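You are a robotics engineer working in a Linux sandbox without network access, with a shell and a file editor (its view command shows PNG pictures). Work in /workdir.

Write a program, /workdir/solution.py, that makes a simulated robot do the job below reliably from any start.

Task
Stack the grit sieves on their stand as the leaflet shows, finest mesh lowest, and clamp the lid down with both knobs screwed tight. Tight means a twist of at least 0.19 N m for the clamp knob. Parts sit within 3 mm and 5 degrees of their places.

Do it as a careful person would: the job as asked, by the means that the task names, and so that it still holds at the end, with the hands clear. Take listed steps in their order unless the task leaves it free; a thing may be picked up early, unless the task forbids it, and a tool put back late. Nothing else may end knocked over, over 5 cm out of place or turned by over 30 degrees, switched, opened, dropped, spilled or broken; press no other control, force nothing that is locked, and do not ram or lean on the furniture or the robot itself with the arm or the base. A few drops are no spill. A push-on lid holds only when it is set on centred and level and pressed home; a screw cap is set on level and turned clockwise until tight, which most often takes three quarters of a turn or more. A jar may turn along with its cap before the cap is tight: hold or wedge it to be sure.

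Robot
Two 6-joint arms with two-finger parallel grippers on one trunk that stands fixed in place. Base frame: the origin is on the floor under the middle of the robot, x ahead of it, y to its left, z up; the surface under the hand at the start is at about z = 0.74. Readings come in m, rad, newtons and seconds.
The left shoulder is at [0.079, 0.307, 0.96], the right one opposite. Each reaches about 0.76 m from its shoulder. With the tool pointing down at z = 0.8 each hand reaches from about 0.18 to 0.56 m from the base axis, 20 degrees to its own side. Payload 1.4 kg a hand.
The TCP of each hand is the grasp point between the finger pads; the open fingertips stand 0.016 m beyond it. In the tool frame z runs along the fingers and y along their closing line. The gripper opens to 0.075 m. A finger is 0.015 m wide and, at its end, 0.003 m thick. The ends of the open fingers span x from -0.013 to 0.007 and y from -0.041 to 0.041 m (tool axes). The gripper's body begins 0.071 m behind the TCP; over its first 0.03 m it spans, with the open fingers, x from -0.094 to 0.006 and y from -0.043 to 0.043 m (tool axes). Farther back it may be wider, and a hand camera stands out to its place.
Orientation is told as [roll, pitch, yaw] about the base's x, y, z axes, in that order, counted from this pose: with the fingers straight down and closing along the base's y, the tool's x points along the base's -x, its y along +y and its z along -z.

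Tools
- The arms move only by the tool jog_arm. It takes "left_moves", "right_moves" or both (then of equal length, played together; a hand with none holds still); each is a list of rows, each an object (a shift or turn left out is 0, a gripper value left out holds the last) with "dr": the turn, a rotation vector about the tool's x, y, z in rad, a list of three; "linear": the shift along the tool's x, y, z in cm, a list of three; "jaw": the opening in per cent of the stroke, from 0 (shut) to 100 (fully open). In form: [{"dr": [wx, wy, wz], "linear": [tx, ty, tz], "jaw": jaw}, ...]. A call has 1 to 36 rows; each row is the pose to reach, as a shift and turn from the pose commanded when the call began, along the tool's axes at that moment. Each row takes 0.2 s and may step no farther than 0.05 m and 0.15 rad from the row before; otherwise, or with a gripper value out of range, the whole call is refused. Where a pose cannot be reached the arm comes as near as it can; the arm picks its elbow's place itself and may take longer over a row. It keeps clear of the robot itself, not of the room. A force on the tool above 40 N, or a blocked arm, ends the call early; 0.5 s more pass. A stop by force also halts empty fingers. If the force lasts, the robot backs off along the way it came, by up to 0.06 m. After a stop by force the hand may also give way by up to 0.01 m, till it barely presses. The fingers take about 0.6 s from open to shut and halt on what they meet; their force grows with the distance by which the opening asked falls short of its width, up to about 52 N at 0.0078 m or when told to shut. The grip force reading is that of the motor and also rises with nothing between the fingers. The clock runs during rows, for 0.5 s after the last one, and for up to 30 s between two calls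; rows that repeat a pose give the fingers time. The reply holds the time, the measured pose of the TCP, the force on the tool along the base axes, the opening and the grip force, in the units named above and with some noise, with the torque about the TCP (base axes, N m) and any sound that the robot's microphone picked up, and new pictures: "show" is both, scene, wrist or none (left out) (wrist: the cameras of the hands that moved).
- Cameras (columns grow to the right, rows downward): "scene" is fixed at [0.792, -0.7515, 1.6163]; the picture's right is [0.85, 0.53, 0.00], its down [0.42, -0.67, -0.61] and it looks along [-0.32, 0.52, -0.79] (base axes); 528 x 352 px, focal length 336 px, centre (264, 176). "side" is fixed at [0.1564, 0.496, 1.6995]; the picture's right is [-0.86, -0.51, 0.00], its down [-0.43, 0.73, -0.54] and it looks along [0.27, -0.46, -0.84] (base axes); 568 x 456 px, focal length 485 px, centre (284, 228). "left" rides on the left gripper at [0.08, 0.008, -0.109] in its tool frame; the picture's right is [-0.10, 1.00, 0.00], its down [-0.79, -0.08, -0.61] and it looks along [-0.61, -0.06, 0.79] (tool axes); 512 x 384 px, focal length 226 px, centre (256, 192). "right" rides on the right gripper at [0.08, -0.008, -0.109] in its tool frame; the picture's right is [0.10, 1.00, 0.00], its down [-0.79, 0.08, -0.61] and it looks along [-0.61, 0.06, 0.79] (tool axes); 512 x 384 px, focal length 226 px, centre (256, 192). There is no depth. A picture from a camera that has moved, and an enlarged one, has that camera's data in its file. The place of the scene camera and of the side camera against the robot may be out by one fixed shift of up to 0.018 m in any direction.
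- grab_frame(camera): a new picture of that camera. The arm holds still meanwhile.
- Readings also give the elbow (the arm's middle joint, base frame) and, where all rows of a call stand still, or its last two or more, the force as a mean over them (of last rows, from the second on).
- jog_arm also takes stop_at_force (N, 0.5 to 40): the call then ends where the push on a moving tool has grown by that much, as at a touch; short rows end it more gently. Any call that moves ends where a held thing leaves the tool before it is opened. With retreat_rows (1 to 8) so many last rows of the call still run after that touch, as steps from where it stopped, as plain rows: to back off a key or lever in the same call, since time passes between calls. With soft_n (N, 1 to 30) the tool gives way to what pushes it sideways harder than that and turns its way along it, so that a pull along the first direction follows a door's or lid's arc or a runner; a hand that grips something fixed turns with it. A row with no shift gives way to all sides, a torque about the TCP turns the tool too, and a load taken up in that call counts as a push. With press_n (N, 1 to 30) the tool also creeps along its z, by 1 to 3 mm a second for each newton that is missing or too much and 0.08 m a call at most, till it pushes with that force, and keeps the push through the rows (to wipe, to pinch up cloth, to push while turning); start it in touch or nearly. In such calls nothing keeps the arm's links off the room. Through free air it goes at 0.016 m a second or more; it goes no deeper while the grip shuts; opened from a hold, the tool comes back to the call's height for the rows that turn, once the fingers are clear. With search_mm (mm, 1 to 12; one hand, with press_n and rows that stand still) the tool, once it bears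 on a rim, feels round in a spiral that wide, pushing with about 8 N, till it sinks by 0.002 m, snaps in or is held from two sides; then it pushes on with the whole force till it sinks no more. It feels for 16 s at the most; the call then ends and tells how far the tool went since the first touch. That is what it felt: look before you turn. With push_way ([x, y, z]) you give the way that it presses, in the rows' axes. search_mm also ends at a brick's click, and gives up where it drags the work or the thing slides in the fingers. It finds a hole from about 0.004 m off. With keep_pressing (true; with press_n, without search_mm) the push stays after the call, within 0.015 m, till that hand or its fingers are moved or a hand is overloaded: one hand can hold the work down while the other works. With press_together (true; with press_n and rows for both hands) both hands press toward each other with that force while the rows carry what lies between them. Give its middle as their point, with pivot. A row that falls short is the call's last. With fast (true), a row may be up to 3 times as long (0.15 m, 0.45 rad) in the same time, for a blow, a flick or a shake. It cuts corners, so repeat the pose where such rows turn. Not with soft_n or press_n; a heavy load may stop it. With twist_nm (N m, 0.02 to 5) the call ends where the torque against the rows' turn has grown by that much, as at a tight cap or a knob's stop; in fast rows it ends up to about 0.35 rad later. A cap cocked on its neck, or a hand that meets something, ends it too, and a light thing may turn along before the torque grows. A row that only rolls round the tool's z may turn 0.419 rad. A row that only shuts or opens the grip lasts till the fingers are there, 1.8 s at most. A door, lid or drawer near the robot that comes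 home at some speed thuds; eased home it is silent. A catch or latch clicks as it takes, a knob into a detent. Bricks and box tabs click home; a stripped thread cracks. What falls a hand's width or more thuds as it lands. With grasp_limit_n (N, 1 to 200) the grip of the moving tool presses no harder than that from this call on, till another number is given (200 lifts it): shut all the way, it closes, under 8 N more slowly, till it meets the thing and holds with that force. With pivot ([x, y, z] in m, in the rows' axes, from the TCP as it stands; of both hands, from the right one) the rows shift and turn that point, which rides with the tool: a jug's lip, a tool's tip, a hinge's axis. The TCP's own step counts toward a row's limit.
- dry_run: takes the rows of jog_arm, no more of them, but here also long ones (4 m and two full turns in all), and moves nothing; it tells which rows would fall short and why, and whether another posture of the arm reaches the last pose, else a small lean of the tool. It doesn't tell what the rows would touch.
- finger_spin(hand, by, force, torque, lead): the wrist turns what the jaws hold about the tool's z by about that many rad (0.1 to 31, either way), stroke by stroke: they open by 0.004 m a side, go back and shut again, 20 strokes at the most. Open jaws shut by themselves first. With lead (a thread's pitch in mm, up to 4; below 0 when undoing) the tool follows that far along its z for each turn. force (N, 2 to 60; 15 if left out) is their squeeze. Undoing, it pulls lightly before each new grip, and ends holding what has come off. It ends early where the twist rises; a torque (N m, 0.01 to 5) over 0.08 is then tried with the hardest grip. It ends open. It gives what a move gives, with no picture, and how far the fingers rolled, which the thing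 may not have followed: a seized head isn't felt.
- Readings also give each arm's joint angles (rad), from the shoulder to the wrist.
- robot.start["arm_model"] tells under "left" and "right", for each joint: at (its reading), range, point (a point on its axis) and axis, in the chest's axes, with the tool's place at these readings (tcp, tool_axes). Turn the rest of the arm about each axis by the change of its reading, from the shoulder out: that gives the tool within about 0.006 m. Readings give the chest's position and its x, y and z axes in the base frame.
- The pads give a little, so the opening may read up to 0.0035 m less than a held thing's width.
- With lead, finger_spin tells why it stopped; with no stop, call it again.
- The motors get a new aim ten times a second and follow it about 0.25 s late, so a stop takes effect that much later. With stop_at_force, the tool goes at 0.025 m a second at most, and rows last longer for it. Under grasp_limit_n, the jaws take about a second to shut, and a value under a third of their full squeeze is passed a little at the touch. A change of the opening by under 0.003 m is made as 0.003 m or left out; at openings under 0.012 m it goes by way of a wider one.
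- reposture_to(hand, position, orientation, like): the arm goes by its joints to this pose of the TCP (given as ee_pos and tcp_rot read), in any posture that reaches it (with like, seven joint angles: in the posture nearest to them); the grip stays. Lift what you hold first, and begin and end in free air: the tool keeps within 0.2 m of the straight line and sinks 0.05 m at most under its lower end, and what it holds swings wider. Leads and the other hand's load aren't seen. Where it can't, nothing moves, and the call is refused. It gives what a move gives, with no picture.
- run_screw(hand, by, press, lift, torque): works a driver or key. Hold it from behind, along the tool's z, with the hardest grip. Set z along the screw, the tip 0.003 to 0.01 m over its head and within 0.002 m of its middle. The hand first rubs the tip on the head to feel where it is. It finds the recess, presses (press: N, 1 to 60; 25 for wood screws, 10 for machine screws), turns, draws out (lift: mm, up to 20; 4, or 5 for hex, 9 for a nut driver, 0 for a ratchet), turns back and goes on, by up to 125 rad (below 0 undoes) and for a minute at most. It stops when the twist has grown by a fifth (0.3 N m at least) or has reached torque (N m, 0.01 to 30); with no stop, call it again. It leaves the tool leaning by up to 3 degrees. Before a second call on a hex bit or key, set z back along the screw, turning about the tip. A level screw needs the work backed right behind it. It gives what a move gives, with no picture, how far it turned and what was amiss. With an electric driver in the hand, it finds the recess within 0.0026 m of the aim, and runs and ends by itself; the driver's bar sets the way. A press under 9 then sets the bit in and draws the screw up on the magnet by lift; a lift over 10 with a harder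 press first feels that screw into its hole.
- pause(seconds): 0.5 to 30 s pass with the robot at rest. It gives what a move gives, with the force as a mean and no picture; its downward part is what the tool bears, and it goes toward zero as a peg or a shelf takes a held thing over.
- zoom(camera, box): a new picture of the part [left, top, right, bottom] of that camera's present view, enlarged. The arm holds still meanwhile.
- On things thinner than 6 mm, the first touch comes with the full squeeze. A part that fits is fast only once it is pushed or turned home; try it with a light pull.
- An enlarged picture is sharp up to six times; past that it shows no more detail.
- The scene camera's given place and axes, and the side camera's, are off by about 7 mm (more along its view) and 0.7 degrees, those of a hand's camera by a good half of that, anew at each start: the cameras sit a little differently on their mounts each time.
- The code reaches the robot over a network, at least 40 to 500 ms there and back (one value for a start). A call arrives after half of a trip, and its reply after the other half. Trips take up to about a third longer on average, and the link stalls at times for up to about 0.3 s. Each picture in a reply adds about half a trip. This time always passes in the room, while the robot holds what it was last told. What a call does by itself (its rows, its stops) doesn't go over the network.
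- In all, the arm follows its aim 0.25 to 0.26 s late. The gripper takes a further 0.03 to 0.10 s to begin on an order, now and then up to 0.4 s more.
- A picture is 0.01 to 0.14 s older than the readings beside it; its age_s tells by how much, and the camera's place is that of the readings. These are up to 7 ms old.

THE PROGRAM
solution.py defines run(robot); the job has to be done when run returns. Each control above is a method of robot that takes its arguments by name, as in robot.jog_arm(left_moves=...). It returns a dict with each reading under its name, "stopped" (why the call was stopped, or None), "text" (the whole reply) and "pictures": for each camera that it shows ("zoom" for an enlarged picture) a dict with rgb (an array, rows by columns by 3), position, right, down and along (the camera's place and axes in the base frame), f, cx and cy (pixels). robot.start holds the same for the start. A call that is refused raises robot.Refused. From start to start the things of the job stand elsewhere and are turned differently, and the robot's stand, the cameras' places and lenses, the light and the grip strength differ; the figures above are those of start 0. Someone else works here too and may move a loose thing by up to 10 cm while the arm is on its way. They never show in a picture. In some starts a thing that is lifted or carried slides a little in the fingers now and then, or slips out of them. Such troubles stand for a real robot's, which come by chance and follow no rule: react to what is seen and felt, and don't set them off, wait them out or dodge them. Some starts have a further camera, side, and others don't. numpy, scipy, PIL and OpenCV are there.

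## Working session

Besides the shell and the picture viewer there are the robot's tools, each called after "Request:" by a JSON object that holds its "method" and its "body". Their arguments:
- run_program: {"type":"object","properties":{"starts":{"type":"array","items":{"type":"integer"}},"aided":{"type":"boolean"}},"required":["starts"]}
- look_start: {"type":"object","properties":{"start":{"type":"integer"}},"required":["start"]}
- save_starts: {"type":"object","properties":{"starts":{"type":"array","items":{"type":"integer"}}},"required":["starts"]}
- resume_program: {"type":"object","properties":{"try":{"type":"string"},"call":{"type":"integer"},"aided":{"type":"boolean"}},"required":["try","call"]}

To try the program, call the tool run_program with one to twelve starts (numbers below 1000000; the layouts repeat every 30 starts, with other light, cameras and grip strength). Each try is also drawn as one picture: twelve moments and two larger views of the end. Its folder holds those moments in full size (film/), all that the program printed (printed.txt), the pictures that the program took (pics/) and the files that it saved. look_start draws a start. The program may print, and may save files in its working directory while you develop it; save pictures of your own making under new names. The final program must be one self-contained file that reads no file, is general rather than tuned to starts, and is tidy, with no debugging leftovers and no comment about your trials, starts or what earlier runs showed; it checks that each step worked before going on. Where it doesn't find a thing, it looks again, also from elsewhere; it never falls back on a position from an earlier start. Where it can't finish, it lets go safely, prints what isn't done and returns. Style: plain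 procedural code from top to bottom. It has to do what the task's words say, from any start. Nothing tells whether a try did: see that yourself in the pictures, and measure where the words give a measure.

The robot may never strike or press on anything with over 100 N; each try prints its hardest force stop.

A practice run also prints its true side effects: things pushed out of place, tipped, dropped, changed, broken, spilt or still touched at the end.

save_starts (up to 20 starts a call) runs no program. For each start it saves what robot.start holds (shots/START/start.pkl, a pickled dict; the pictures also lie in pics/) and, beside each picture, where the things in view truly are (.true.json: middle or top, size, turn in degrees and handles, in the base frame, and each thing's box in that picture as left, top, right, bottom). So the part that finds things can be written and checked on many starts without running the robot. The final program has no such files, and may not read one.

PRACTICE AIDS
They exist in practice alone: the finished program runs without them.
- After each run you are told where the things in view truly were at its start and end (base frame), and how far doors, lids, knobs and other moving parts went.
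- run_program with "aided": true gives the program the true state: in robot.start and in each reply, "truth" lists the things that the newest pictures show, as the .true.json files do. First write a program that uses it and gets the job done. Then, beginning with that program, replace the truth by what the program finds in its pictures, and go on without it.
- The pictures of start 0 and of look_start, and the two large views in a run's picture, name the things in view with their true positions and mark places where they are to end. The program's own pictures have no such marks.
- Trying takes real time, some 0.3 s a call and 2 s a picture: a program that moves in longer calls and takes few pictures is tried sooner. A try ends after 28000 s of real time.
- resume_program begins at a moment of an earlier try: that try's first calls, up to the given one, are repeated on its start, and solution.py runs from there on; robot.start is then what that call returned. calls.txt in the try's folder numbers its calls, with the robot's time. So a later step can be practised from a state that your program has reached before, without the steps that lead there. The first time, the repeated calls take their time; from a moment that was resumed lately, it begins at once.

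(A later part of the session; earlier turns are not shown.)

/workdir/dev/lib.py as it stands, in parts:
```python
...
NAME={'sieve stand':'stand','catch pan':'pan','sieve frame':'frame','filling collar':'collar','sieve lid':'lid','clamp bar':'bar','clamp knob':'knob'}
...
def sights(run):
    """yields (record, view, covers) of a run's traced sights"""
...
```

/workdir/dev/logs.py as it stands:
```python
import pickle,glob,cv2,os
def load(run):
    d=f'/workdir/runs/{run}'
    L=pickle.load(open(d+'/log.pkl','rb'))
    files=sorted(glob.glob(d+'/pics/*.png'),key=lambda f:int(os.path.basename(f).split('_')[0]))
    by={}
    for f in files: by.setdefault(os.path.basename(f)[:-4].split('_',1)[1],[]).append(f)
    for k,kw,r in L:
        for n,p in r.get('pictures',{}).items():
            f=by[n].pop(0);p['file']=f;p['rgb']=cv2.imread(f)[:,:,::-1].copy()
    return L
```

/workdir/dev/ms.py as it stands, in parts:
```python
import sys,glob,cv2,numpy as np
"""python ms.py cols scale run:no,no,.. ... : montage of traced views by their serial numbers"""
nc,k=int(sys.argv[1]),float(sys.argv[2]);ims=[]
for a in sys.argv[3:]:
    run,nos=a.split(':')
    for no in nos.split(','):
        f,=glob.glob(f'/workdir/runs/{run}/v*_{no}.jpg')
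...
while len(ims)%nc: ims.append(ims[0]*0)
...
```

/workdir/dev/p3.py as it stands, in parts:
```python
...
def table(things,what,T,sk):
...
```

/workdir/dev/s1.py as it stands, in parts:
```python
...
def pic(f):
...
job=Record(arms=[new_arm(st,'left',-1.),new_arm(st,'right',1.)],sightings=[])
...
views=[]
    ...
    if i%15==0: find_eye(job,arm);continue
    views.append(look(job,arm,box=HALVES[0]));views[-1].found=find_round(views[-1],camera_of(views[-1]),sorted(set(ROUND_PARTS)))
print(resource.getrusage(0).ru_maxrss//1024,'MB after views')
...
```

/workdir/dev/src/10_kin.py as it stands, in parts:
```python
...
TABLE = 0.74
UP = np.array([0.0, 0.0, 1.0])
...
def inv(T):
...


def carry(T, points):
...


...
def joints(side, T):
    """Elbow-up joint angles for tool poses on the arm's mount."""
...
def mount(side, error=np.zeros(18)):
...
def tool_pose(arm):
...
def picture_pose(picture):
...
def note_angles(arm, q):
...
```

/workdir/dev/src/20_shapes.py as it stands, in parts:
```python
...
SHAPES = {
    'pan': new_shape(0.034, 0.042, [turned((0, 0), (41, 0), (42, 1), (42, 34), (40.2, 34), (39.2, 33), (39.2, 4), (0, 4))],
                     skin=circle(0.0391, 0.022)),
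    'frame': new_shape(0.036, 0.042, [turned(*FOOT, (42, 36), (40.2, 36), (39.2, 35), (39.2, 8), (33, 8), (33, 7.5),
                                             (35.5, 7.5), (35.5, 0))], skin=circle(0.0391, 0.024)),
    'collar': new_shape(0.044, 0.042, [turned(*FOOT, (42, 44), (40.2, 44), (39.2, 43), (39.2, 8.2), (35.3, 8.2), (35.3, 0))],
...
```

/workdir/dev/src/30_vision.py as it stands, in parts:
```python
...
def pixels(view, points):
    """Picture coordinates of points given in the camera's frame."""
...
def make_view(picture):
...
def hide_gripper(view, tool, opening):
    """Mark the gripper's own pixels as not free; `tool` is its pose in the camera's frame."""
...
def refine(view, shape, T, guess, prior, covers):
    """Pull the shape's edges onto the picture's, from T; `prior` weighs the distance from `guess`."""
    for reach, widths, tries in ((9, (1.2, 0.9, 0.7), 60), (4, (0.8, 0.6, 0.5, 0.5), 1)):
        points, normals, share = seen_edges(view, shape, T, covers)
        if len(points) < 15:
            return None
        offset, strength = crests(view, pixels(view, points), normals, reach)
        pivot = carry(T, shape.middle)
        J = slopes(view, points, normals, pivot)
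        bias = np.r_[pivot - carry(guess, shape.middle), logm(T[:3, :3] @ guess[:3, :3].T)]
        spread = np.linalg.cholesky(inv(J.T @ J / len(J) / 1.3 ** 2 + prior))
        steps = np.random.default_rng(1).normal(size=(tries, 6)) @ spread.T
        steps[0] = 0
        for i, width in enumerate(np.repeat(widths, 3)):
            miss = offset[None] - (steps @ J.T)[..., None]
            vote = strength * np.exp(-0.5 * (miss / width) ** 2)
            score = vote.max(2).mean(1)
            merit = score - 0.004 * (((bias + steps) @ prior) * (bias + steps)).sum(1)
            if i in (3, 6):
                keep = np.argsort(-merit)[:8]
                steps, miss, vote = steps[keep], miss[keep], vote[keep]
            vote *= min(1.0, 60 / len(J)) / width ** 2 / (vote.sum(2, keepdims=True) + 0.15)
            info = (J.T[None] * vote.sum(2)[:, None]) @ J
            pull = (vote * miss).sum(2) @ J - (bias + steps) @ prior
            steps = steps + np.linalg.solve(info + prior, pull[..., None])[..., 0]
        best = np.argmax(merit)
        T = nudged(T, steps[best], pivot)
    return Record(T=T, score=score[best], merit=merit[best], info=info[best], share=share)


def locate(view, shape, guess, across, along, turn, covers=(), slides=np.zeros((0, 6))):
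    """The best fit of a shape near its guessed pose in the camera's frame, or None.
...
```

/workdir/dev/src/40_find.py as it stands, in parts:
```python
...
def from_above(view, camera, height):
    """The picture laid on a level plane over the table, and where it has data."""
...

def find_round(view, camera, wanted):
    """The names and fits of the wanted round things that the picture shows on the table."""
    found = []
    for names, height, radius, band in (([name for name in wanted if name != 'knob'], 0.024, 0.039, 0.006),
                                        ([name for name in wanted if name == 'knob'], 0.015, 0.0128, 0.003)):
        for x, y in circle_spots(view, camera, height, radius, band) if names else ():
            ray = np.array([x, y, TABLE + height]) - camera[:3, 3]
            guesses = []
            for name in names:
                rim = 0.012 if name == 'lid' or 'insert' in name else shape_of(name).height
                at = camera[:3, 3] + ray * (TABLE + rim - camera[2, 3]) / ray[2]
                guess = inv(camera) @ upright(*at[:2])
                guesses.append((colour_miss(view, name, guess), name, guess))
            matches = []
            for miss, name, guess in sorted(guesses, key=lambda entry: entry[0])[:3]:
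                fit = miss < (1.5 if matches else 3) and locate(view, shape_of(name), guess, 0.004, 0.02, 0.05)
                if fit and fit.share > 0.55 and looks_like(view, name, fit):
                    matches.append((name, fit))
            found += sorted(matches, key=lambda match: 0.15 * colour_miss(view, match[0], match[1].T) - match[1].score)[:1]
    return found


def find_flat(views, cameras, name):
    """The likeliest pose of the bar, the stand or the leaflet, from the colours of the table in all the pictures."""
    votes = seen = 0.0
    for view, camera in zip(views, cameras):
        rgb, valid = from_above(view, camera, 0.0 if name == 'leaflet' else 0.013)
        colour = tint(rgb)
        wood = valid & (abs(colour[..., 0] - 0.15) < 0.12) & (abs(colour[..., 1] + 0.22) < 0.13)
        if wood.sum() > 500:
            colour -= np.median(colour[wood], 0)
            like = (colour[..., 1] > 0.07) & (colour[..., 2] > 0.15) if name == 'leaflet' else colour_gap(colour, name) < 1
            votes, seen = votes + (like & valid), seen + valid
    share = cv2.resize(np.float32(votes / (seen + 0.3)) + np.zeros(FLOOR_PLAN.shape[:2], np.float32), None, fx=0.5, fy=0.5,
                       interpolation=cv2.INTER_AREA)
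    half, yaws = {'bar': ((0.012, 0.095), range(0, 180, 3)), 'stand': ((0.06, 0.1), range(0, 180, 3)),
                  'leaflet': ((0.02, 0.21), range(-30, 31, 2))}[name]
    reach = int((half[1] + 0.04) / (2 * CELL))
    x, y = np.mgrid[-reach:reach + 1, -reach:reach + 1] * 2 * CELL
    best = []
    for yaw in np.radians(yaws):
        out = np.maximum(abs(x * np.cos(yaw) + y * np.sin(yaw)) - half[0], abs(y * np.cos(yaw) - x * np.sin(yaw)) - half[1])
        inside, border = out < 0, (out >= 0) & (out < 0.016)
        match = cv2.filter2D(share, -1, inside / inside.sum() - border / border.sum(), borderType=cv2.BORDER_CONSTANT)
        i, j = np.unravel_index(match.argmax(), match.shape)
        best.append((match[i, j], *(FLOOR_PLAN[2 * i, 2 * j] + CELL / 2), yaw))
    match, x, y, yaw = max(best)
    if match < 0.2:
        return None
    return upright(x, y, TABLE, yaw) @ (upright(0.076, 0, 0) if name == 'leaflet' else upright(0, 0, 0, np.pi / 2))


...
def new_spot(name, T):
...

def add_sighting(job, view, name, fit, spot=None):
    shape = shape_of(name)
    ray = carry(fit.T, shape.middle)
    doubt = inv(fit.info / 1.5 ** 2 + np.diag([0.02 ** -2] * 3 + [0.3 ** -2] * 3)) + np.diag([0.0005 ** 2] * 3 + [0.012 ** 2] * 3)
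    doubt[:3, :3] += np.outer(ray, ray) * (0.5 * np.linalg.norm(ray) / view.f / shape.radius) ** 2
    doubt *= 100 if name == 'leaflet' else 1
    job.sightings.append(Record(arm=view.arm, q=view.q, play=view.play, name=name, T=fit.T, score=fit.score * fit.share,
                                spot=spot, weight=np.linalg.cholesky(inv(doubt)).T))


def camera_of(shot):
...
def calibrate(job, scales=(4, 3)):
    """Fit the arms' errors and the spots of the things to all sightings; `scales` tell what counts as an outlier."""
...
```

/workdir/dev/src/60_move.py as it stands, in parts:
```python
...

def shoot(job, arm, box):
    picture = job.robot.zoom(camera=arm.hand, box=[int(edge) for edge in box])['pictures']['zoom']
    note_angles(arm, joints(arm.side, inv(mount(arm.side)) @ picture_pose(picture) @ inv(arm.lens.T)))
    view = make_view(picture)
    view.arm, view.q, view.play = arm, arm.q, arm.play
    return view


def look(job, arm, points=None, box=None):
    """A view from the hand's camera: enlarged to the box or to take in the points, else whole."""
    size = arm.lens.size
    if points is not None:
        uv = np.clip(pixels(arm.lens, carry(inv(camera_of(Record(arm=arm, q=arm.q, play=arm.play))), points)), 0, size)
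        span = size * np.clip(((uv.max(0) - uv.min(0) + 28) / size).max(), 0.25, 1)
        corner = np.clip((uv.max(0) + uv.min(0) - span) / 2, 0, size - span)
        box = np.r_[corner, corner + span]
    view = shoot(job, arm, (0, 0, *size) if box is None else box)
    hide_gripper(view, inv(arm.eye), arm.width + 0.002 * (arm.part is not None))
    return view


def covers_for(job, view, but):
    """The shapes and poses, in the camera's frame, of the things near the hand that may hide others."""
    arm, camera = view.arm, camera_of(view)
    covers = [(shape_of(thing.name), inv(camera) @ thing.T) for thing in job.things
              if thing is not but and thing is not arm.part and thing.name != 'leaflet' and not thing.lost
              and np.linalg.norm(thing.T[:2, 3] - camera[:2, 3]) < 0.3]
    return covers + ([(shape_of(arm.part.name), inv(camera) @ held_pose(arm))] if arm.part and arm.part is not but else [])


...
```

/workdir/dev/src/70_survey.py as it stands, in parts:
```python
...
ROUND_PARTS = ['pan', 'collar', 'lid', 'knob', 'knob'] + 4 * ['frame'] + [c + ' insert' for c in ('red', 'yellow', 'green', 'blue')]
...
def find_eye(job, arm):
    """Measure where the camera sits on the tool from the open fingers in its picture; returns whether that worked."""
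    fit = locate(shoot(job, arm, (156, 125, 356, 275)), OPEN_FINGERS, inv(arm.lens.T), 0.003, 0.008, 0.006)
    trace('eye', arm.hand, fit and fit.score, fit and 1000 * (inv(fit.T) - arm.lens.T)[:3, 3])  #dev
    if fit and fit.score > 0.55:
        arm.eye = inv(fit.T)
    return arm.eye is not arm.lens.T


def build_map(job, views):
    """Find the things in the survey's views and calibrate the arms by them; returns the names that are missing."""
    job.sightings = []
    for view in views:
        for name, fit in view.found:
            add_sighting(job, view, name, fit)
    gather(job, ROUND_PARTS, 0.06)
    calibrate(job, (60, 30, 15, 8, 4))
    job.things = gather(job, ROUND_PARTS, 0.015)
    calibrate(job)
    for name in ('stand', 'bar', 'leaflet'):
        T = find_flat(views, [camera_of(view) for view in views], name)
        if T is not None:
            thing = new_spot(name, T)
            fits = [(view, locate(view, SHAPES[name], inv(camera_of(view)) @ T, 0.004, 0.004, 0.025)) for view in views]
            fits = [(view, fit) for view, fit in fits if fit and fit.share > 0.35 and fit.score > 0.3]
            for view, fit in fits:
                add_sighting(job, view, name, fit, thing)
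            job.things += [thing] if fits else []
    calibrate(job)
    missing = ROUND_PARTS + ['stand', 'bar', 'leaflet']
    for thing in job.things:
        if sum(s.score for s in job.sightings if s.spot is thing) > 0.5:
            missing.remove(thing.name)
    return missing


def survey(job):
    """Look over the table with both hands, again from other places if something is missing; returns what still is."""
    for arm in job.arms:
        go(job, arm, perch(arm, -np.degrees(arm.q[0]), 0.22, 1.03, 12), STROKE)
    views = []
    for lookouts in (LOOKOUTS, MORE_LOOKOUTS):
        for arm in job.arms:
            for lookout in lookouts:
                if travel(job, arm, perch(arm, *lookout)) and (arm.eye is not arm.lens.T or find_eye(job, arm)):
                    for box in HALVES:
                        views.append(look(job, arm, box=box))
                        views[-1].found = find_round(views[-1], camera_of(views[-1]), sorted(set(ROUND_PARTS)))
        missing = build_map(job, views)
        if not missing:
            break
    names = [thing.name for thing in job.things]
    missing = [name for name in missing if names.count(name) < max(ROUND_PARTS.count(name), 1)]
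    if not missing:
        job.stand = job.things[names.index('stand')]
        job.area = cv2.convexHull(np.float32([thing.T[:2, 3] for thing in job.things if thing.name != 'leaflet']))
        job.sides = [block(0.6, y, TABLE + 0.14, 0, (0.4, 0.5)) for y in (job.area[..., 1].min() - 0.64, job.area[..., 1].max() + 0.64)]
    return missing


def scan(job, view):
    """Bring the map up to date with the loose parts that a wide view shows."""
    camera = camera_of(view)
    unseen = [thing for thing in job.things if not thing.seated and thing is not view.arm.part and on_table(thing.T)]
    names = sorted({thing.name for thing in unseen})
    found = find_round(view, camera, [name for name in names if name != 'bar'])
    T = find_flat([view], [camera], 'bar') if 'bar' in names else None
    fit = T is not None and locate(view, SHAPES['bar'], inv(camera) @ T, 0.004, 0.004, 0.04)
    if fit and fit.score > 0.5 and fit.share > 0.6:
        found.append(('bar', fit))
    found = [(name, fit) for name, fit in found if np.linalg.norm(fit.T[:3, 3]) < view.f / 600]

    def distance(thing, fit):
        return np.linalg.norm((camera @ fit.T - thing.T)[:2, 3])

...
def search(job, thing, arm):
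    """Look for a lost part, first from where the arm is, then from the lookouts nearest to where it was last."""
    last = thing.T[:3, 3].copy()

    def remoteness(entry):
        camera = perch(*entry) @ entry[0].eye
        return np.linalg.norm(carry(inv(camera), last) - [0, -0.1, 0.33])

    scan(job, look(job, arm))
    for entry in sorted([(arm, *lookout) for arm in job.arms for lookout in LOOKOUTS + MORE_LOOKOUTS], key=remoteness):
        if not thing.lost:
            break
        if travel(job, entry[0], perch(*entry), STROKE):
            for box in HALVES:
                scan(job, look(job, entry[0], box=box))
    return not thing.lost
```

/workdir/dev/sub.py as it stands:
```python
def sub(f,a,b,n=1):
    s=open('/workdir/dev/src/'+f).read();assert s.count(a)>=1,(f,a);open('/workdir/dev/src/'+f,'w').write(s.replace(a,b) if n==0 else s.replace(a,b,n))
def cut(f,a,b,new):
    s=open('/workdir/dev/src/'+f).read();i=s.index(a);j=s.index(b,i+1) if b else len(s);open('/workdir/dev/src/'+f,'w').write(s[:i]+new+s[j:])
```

```bash
cd /workdir/dev && python - <<'EOF'
from sub import *
cut('60_move.py','def shoot(','def look(','''def shoot(job, arm, box):
    """An enlarged picture from the hand's camera, with the state of the arm."""
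    picture = job.robot.zoom(camera=arm.hand, box=[int(edge) for edge in box])['pictures']['zoom']
    note_angles(arm, joints(arm.side, inv(mount(arm.side)) @ picture_pose(picture) @ inv(arm.lens.T)))
    return Record(picture=picture, arm=arm, q=arm.q, play=arm.play, opening=arm.width + 0.002 * (arm.part is not None))


def view_of(shot):
    view = Record(**vars(make_view(shot.picture)), arm=shot.arm, q=shot.q, play=shot.play)
    hide_gripper(view, inv(shot.arm.eye), shot.opening)
    return view


''')
cut('60_move.py','def look(','def covers_for(','''def look(job, arm, points=None):
    """A view from the hand's camera: enlarged to take in the points, else whole."""
    corner, span = np.zeros(2), arm.lens.size
    if points is not None:
        uv = np.clip(pixels(arm.lens, carry(inv(tool_pose(arm) @ arm.eye), points)), 0, arm.lens.size)
        span = span * np.clip(((uv.max(0) - uv.min(0) + 28) / span).max(), 0.25, 1)
        corner = np.clip((uv.max(0) + uv.min(0) - span) / 2, 0, arm.lens.size - span)
    return view_of(shoot(job, arm, np.r_[corner, corner + span]))


''')
sub('70_survey.py',"locate(shoot(job, arm, (156, 125, 356, 275)), OPEN","locate(make_view(shoot(job, arm, (156, 125, 356, 275)).picture), OPEN")
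sub('70_survey.py','''def build_map(job, views):
    """Find the things in the survey's views and''','''def build_map(job, shots):
    """Find the things in the survey's pictures and''')
sub('70_survey.py','''    for view in views:
        for name, fit in view.found:
            add_sighting(job, view, name, fit)
''','''    for shot in shots:
        for name, fit in shot.found:
            add_sighting(job, shot, name, fit)
''')
cut('70_survey.py',"        T = find_flat(views,","    calibrate(job)\n    missing",'''        T = find_flat(map(view_of, shots), name)
        if T is not None:
            thing = new_spot(name, T)
            for shot in shots:
                fit = locate(view_of(shot), SHAPES[name], inv(camera_of(shot)) @ T, 0.004, 0.004, 0.025)
                if fit and fit.share > 0.35 and fit.score > 0.3:
                    add_sighting(job, shot, name, fit, thing)
            job.things += [thing] if job.sightings and job.sightings[-1].spot is thing else []
''')
sub('70_survey.py',"    views = []\n","    shots = []\n")
sub('70_survey.py','''                        views.append(look(job, arm, box=box))
                        views[-1].found = find_round(views[-1], camera_of(views[-1]), sorted(set(ROUND_PARTS)))
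        missing = build_map(job, views)''','''                        shots.append(shoot(job, arm, box))
                        shots[-1].found = find_round(view_of(shots[-1]), sorted(set(ROUND_PARTS)))
        missing = build_map(job, shots)''')
sub('70_survey.py',"find_round(view, camera, [name","find_round(view, [name")
sub('70_survey.py',"find_flat([view], [camera], 'bar')","find_flat([view], 'bar')")
sub('70_survey.py',"scan(job, look(job, entry[0], box=box))","scan(job, view_of(shoot(job, entry[0], box)))")
sub('40_find.py','def find_round(view, camera, wanted):','def find_round(view, wanted):')
sub('40_find.py','''on the table."""
    found = []
''','''on the table."""
    camera, found = camera_of(view), []
''')
sub('40_find.py','def find_flat(views, cameras, name):','def find_flat(views, name):')
sub('40_find.py','''    for view, camera in zip(views, cameras):
        rgb, valid = from_above(view, camera, 0.0''','''    for view in views:
        rgb, valid = from_above(view, camera_of(view), 0.0''')
sub('40_find.py',"* view.f / shape.radius) ** 2" if False else "/ view.f / shape.radius) ** 2","/ fit.f / shape.radius) ** 2")
sub('40_find.py',"def add_sighting(job, view, name, fit, spot=None):","def add_sighting(job, shot, name, fit, spot=None):")
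sub('40_find.py',"Record(arm=view.arm, q=view.q, play=view.play, name=name","Record(arm=shot.arm, q=shot.q, play=shot.play, name=name")
sub('30_vision.py',"info=info[best], share=share)","info=info[best], share=share, f=view.f)")
EOF
sed -i 's/views.append(look(job,arm,box=HALVES\[0\]));views\[-1\].found=find_round(views\[-1\],camera_of(views\[-1\]),/views.append(shoot(job,arm,HALVES[0]));views[-1].found=find_round(view_of(views[-1]),/' s1.py; time OMP_NUM_THREADS=1 python s1.py 2>&1 | tail -3; for n in 7 15 18; do python st.py 020_start$n | cut -c1-250; done
```

```text
30
259 MB after views
[] 259 MB after map
== 020_start7 The sieves are stacked and clamped.
  48 pan    r30  MOVED(pan 73)
  55 pan    r40  m m m d[-0 0.2 -0.4]0.2
  81 frame  l30  l[0.118 -0.811 0] m m d[1.5 0.1 0.5]0.0
 103 red in l5   m m m d[-1.1 -0.5 0.8]1.1
 126 frame  l30  l[-0.756 0.379 -0] m m m m m STOP d[-0.3 -0.3 2.2]0.1
 159 yellow l45  m m m d[-0.6 -0.4 -0.3]0.6
 183 frame  l30  l[2.1 0.37 0] m m d[0.8 -0 -0.3]0.2
 205 green  l15  m m m d[-1.4 0.5 1.2]1.3
 229 frame  l0   l[-1.7 1.9 0] m m m d[1.1 -0.3 1.5]0.3
 252 blue i r35  m m d[1.4 0.8 0.6]0.0
 274 collar l15  l[-1.8 1.2 -0] m m d[0.3 -0.2 -0.6]0.1
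 297 lid    r35  l[-1.4 0.418 -0] m m m m d[1.0 0.5 -1.1]0.0
 324 bar    l40  m m m d[0 0.2 -3.1]0.1 d[0.1 -0.2 -0.4]0.3
 356 knob   r0 * d[0.8 0.9 -0.5]0.5
 375 knob   l20  m m m d[0.1 -0.1 -0.7]0.1
 398 knob   r30  m m m m m d[-0.4 -0.5 1.3]0.1
 432 tighte l20  TIGHT turns 6.0 idle 0.0222 [0.289 0.394] [0.9 -0.9 0.7]
 548 tighte r30  TIGHT turns 6.0 idle 0.0262 [0.293 0.421] [1.5 0.6 2.4] real time 3469.2 cpu 112.1
== 020_start15 Not done: could not seat the knob
  48 pan    l35  MOVED(frame 20) m m d[0.2 -1.6 2.6]0.3
  71 frame  l40  MOVED(frame 60)
  73 frame  l40  l[5.7 -0.896 -0] m m d[1.2 -0.6 -0.3]0.0
  93 red in r40  m m m d[0.5 0.6 0.8]0.6
 119 frame  l40  l[2.7 -0.103 -0] m m d[-0.2 -0.8 0.1]0.0
 140 yellow r45  m m m m d[1.3 0.5 0.4]0.6
 168 frame  l40  l[-2.0 0.645 -0] m m d[0.5 -0.3 0.6]0.2
 191 green  l45  m m m d[1.3 -1.3 -0.7]0.2
 215 frame  l45  l[-3.3 2.0 -0] m m m m d[0.4 0 -0.4]0.0
 245 blue i r45  m m d[-2.6 0.2 0.5]1.3
 266 collar l50  l[-3.5 1.8 0] m m m d[0.4 -0.1 0.1]0.4
 293 lid    r50  l[-3.1 1.2 -0] m m m m d[1.0 1.6 -0.3]0.1
 322 bar    l40* d[0.5 -2.0 -1.0]0.1
 341 bar    l80  m m m d[-0.3 0.4 0.4]0.1 d[0.2 0 1.4]0.3
 368 knob   r45  m m m m d[0.3 -0.1 4.9]0.6 m m m d[0.4 -0.2 4.0]0.7 m m m m m m d[-0.6 -0.7 4.3]0.4 m m m none m m m m m d[-0.2 -0.8 3.3]0.4 m m m m m m d[4.3 1.5 5.1]1.3 m m m m d[4.2 1.4 5.4]1.4 d[1.4 0 -0.3]0.2
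 501 knob   r45  m m m m d[5.0 2.2 5.3]1.5 m m m m d[-0.3 0.3 4.4]0.4 m m m m m d[3.7 1.2 5.1]1.7 m m m m m d[-0.2 0.2 -0.1]0.2
 580 knob   r0 * d[-1.3 -0.4 -0.5]0.5
 598 knob   l45  m m m d[4.7 -1.6 5.5]1.5 m m m m d[-0.8 -0.2 3.8]0.1 m m m d[4.0 -1.5 5.4]1.6 m m m d[0.7 0.5 5.2]0.4 m m m d[3.1 -2.2 5.5]1.4 m m m m m m d[4.3 -1.1 5.2]1.4 m m m d[4.7 -1.6 2.7]1.1 SOUND heard: thud real time 2209.3 cpu 150.0
== 020_start18 The sieves are stacked and clamped.
  48 pan    r30  m m m m d[-0.8 0.2 -0.3]0.2
  76 frame  l30  l[-0.063 -0.542 0] m m m m d[0.3 0.4 1.3]0.4
 107 red in r35  m m d[0.1 0.7 1.6]0.3
 129 frame  l35  l[-0.284 -0.058 -0] m m m m m m d[0.7 0.5 -0.5]0.1
 166 yellow l40  m m d[0.2 -0.4 1.0]0.3
 186 frame  r45  l[-2.5 -0.611 -0] m m m d[0.2 -1.3 -0.2]0.1
 211 green  l40  m m m d[4.1 -1.9 -0.5]1.9 m m m d[3.9 0.1 -0.9]1.9 m m d[5.2 -1.0 -0.2]1.9 m m d[4.5 0.1 -0.1]2.0 m m m d[3.6 -1.5 -0.1]0.4
 274 frame  l35  l[-2.0 0.342 -0] m m m d[1.2 0.2 1.1]0.3
 299 blue i r45  m m d[2.2 1.3 6.5]6.5 m m m d[1.8 0.9 6.2]6.4 m m m d[0.9 -0.3 -0.3]0.2
 345 collar l40  l[-4.8 -0.734 -0] m m d[-0.1 -0.6 0.2]0.3
 368 lid    r45  l[-3.7 -0.29 -0] m m d[2.2 1.8 0.1]0.1
 389 bar    l40* d[1.7 -2.1 -0.3]0.3
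 408 bar    r70  m m m d[-0.4 0.3 -0]0.1 d[-0.3 0.4 -0.2]0.0
 439 knob   r0 * d[-1.1 -0.2 -0.5]0.3
 457 knob   l40  m m m m STOP d[1.0 -0.4 7.1]0.4 m m d[-0.2 0.1 2.0]0.0 NOT SEATED
 493 knob   r55  m m m d[0.6 -0.1 7.7]0.4 m m m m m m d[-0.4 -0.4 1.3]0.2
 538 knob   r40  m m m d[0.4 -0.2 5.0]0.5 m m m none m m m d[3.6 1.6 5.5]1.0 m none m m m m m d[0.5 -1.2 5.2]0.5 m m m d[4.8 1.5 8.0]1.8 m m m m m d[4.4 1.7 5.4]1.2 d[2.5 0.4 -0.5]0.6
 643 knob   r40  m m m d[-0.5 -0.2 3.4]0.6 m m d[0.5 0.3 4.6]0.6 m m m m d[3.5 1.8 5.5]1.4 m m m none m m m m d[3.0 1.5 4.9]1.3 m m m m d[-1.5 -0.2 1.5]0.0
 731 tighte l45  TIGHT turns 6.0 idle 0.0276 [0.321 0.434] [0.9 -1.3 1.6]
 858 tighte r45  TIGHT turns 6.1 idle 0.0286 [0.326 0.384] [0.5 0 1.9] real time 4985.1 cpu 159.3
real	0m32.058s
user	0m31.831s
sys	0m0.757s
```

```bash
cd /workdir/dev && cat >> lib.py <<'EOF'
def raw(run):
    """log (no pixels) and sights of a run; truth(call) gives the newest truth list"""
    L=pickle.load(open(f'/workdir/runs/{run}/log.pkl','rb'));at,S=pickle.load(open(f'/workdir/runs/{run}/sights.pkl','rb'))
    def truth(call,name,near):
        for c in range(call-at,-1,-1):
            ts=[t for t in L[c][2].get('truth') or [] if NAME.get(t['name'])==name]
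            if ts:
                t=min(ts,key=lambda t:np.linalg.norm(np.r_[t['centre'][:2],t['foot_top_z'][0]]-near));return np.r_[t['centre'][:2],t['foot_top_z'][0]],t
    return L,[Record(**s) for s in S],truth
EOF
cat > l1.py <<'EOF'
from lib import *
E=[]
for d in sorted(glob.glob('/workdir/runs/020_*')):
    run=d.split('/')[-1]
    if not os.path.exists(d+'/log.pkl'): continue
    L,S,truth=raw(run);line=run[9:]
    for i,s in enumerate(S):
        if s.name=='stand' and s.held in('frame','collar','lid') and s.fit:
            h=[x for x in S[i+1:i+5] if x.sds[2]==.01 and x.name!='stand' and x.fit]
            if not h: continue
            h=h[0];z=h.T[2,3]-TABLE+.03
            tr=truth(s.call,'stand',s.T[:3,3])[0]-truth(h.call,h.name,h.T[:3,3])[0]
            f=s.camera[:3,2]*[1,1,0];f/=np.linalg.norm(f);l=np.cross(UP,f)
            em=1000*(s.T[:3,3]-h.fit.world[:3,3]-tr);ef=1000*(carry(s.fit.world,UP*z)-h.fit.world[:3,3]-tr)
            line+=' | %4.1f %4.1f / %4.1f %4.1f'%(em@f,em@l,ef@f,ef@l);E.append((em@f,em@l,ef@f,ef@l))
    print(line)
E=np.array(E);print(E.mean(0),E.std(0),np.percentile(abs(E),90,axis=0))
EOF
python l1.py
```

```text
0 | -1.5 -0.7 / -0.1 -0.2 | -1.1  2.4 /  0.2 -0.9 | -1.0  2.3 / -0.4 -0.2 | -0.2 -0.4 / -0.5 -0.0 |  0.1  2.3 / -0.1 -0.1 | -1.3  0.8 / -0.7  0.4
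11 | -0.8  0.7 /  1.7  0.3 |  0.2 -0.8 /  2.8 -0.6 | -2.3 -0.9 / -0.9 -0.7 | -0.0 -2.1 / -0.5 -0.3 | -1.3  0.0 /  1.2  1.7 | -0.2 -1.2 / -0.7 -0.2
12 |  0.5 -1.5 /  0.5 -0.3 |  0.7 -1.3 /  0.2 -0.8 |  0.9 -0.1 /  0.9 -0.9 | -0.0 -0.2 /  0.3 -1.4 |  0.1 -0.9 /  0.6 -1.1 |  0.1 -0.3 / -0.8 -0.3
15 |  1.0  3.4 /  3.9  4.2 |  0.6  2.8 /  2.8  4.0 | -0.1  3.3 /  0.2  1.5 | -0.7  3.1 / -0.8  0.7 | -0.3  3.5 / -0.5  0.5 |  0.6 -0.3 / -0.1  0.2
16 |  0.1 -0.1 /  0.6 -0.1 | -0.4 -0.6 / -0.5  0.2 | -0.8 -0.1 / -0.2  0.4 | -1.2 -0.5 / -0.5 -0.1 | -0.7  0.3 /  0.4  2.0 |  1.2 -1.3 /  0.9 -0.3
18 |  0.7  0.6 / -0.2  0.1 | -0.5  2.5 /  0.3  1.0 |  0.6 -3.6 / -0.2  0.6 | -0.9  2.7 / -0.5  0.1 | -0.3  2.3 / -0.6 -0.3 |  0.7 -2.3 /  0.1 -0.4
2 | -1.5 -1.1 /  0.8 -1.1 | -0.9  1.1 /  0.4  0.3 | -1.6 -0.2 /  0.1 -0.8 | -0.6  0.6 / -0.8 -1.1 | -0.9 -0.8 / -0.5 -0.2 | -0.7  0.4 / -0.5  0.0
5 |  0.8 -0.6 /  0.8 -0.6 | -0.2 -0.5 /  0.2 -1.0 |  0.6  0.3 /  0.3 -0.1 |  0.9 -0.7 /  0.4 -0.0 | -0.3 -1.0 / -0.0 -0.5 |  0.6 -0.5 / -0.3  0.5
7 | -0.6  1.5 /  0.9 -0.2 | -1.1  1.1 /  0.9  0.5 | -2.0  0.6 /  1.6  1.8 | -1.6 -0.6 /  0.1  0.5 | -0.2  0.9 /  1.2  0.8 |  0.2 -2.1 / -0.1 -0.8
8 |  0.6  0.6 /  0.2  0.0 |  0.2  1.2 /  0.2  0.3 |  0.4  0.4 /  0.3 -0.5 |  0.7  0.2 /  0.4 -0.2 |  0.4  0.6 /  0.1 -0.0 | -0.5  1.1 / -0.6  0.3
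9 | -0.5 -2.9 / -0.2 -0.1 | -1.3  0.6 /  0.6  0.2 |  0.1 -0.7 / -0.5 -0.1 | -1.3  1.3 / -0.6  0.0 | -1.2  0.3 /  0.1  0.0 | -0.2 -0.4 / -0.6  0.7
[-0.2966  0.2163  0.2027  0.1177] [0.8071 1.4984 0.8811 0.9812] [1.308  2.7224 1.0514 1.2548]
```

```bash
cd /workdir/dev && for n in 15 11 7; do grep -h -B0 'see stand' /workdir/runs/020_start$n/trace.txt | head -8 | cut -c1-120; echo; done; python ms.py 3 1 020_start15:$(grep -h 'see stand' /workdir/runs/020_start15/trace.txt | sed 's/.*_\([0-9]*\).jpg/\1/' | sed -n '1p;4p;5p;8p' | paste -sd,) 020_start11:$(grep -h 'see stand' /workdir/runs/020_start11/trace.txt | sed 's/.*_\([0-9]*\).jpg/\1/' | sed -n '6p' | paste -sd,) 020_start7:$(grep -h 'see stand' /workdir/runs/020_start7/trace.txt | sed 's/.*_\([0-9]*\).jpg/\1/' | sed -n '7p' | paste -sd,)
```

```text
61   see stand sc 0.42 sh 0.47 d [-3.0 -1.3 0.4] tilt 0.3 sd [0.2 0.1 0.3] v0061_4.jpg
--
62   see stand sc 0.53 sh 0.48 d [-3.2 -1.2 0.5] tilt 0.2 sd [0.1 0.1 0.1] v0062_7.jpg
--
66   see stand sc 0.41 sh 0.32 d [-2.9 -0.9 1.3] tilt 0.2 sd [0.1 0.1 0.1] v0066_10.jpg
--
85   see stand sc 0.42 sh 0.21 d [1.7 -2.1 -4.6] tilt 1.4 sd [0.2 0.1 0.3] v0085_18.jpg
--

98   see stand sc 0.51 sh 0.44 d [-3.5 1.8 -0.3] tilt 0.2 sd [0.1 0.1 0.3] v0098_4.jpg
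--
99   see stand sc 0.57 sh 0.45 d [-3.7 1.7 0] tilt 0.2 sd [0.1 0.1 0.2] v0099_7.jpg
--
103   see stand sc 0.46 sh 0.33 d [-2.5 0.6 -1.0] tilt 0.7 sd [0.1 0.1 0.1] v0103_10.jpg
--
107   see stand sc 0.48 sh 0.32 d [-3.1 1.0 -0.2] tilt 0.1 sd [0.1 0.1 0.2] v0107_13.jpg
--

67   see stand sc 0.55 sh 0.53 d [-2.1 2.5 1.0] tilt 0.2 sd [0.2 0.1 0.2] v0067_6.jpg
--
68   see stand sc 0.60 sh 0.51 d [-2.2 2.4 1.1] tilt 0.1 sd [0.1 0.1 0.1] v0068_9.jpg
--
72   see stand sc 0.56 sh 0.32 d [-0.4 0.7 1.6] tilt 0.2 sd [0.1 0.1 0.1] v0072_12.jpg
--
76   see stand sc 0.57 sh 0.32 d [-0.8 0.8 1.1] tilt 0.1 sd [0.1 0.1 0.1] v0076_15.jpg
--
```

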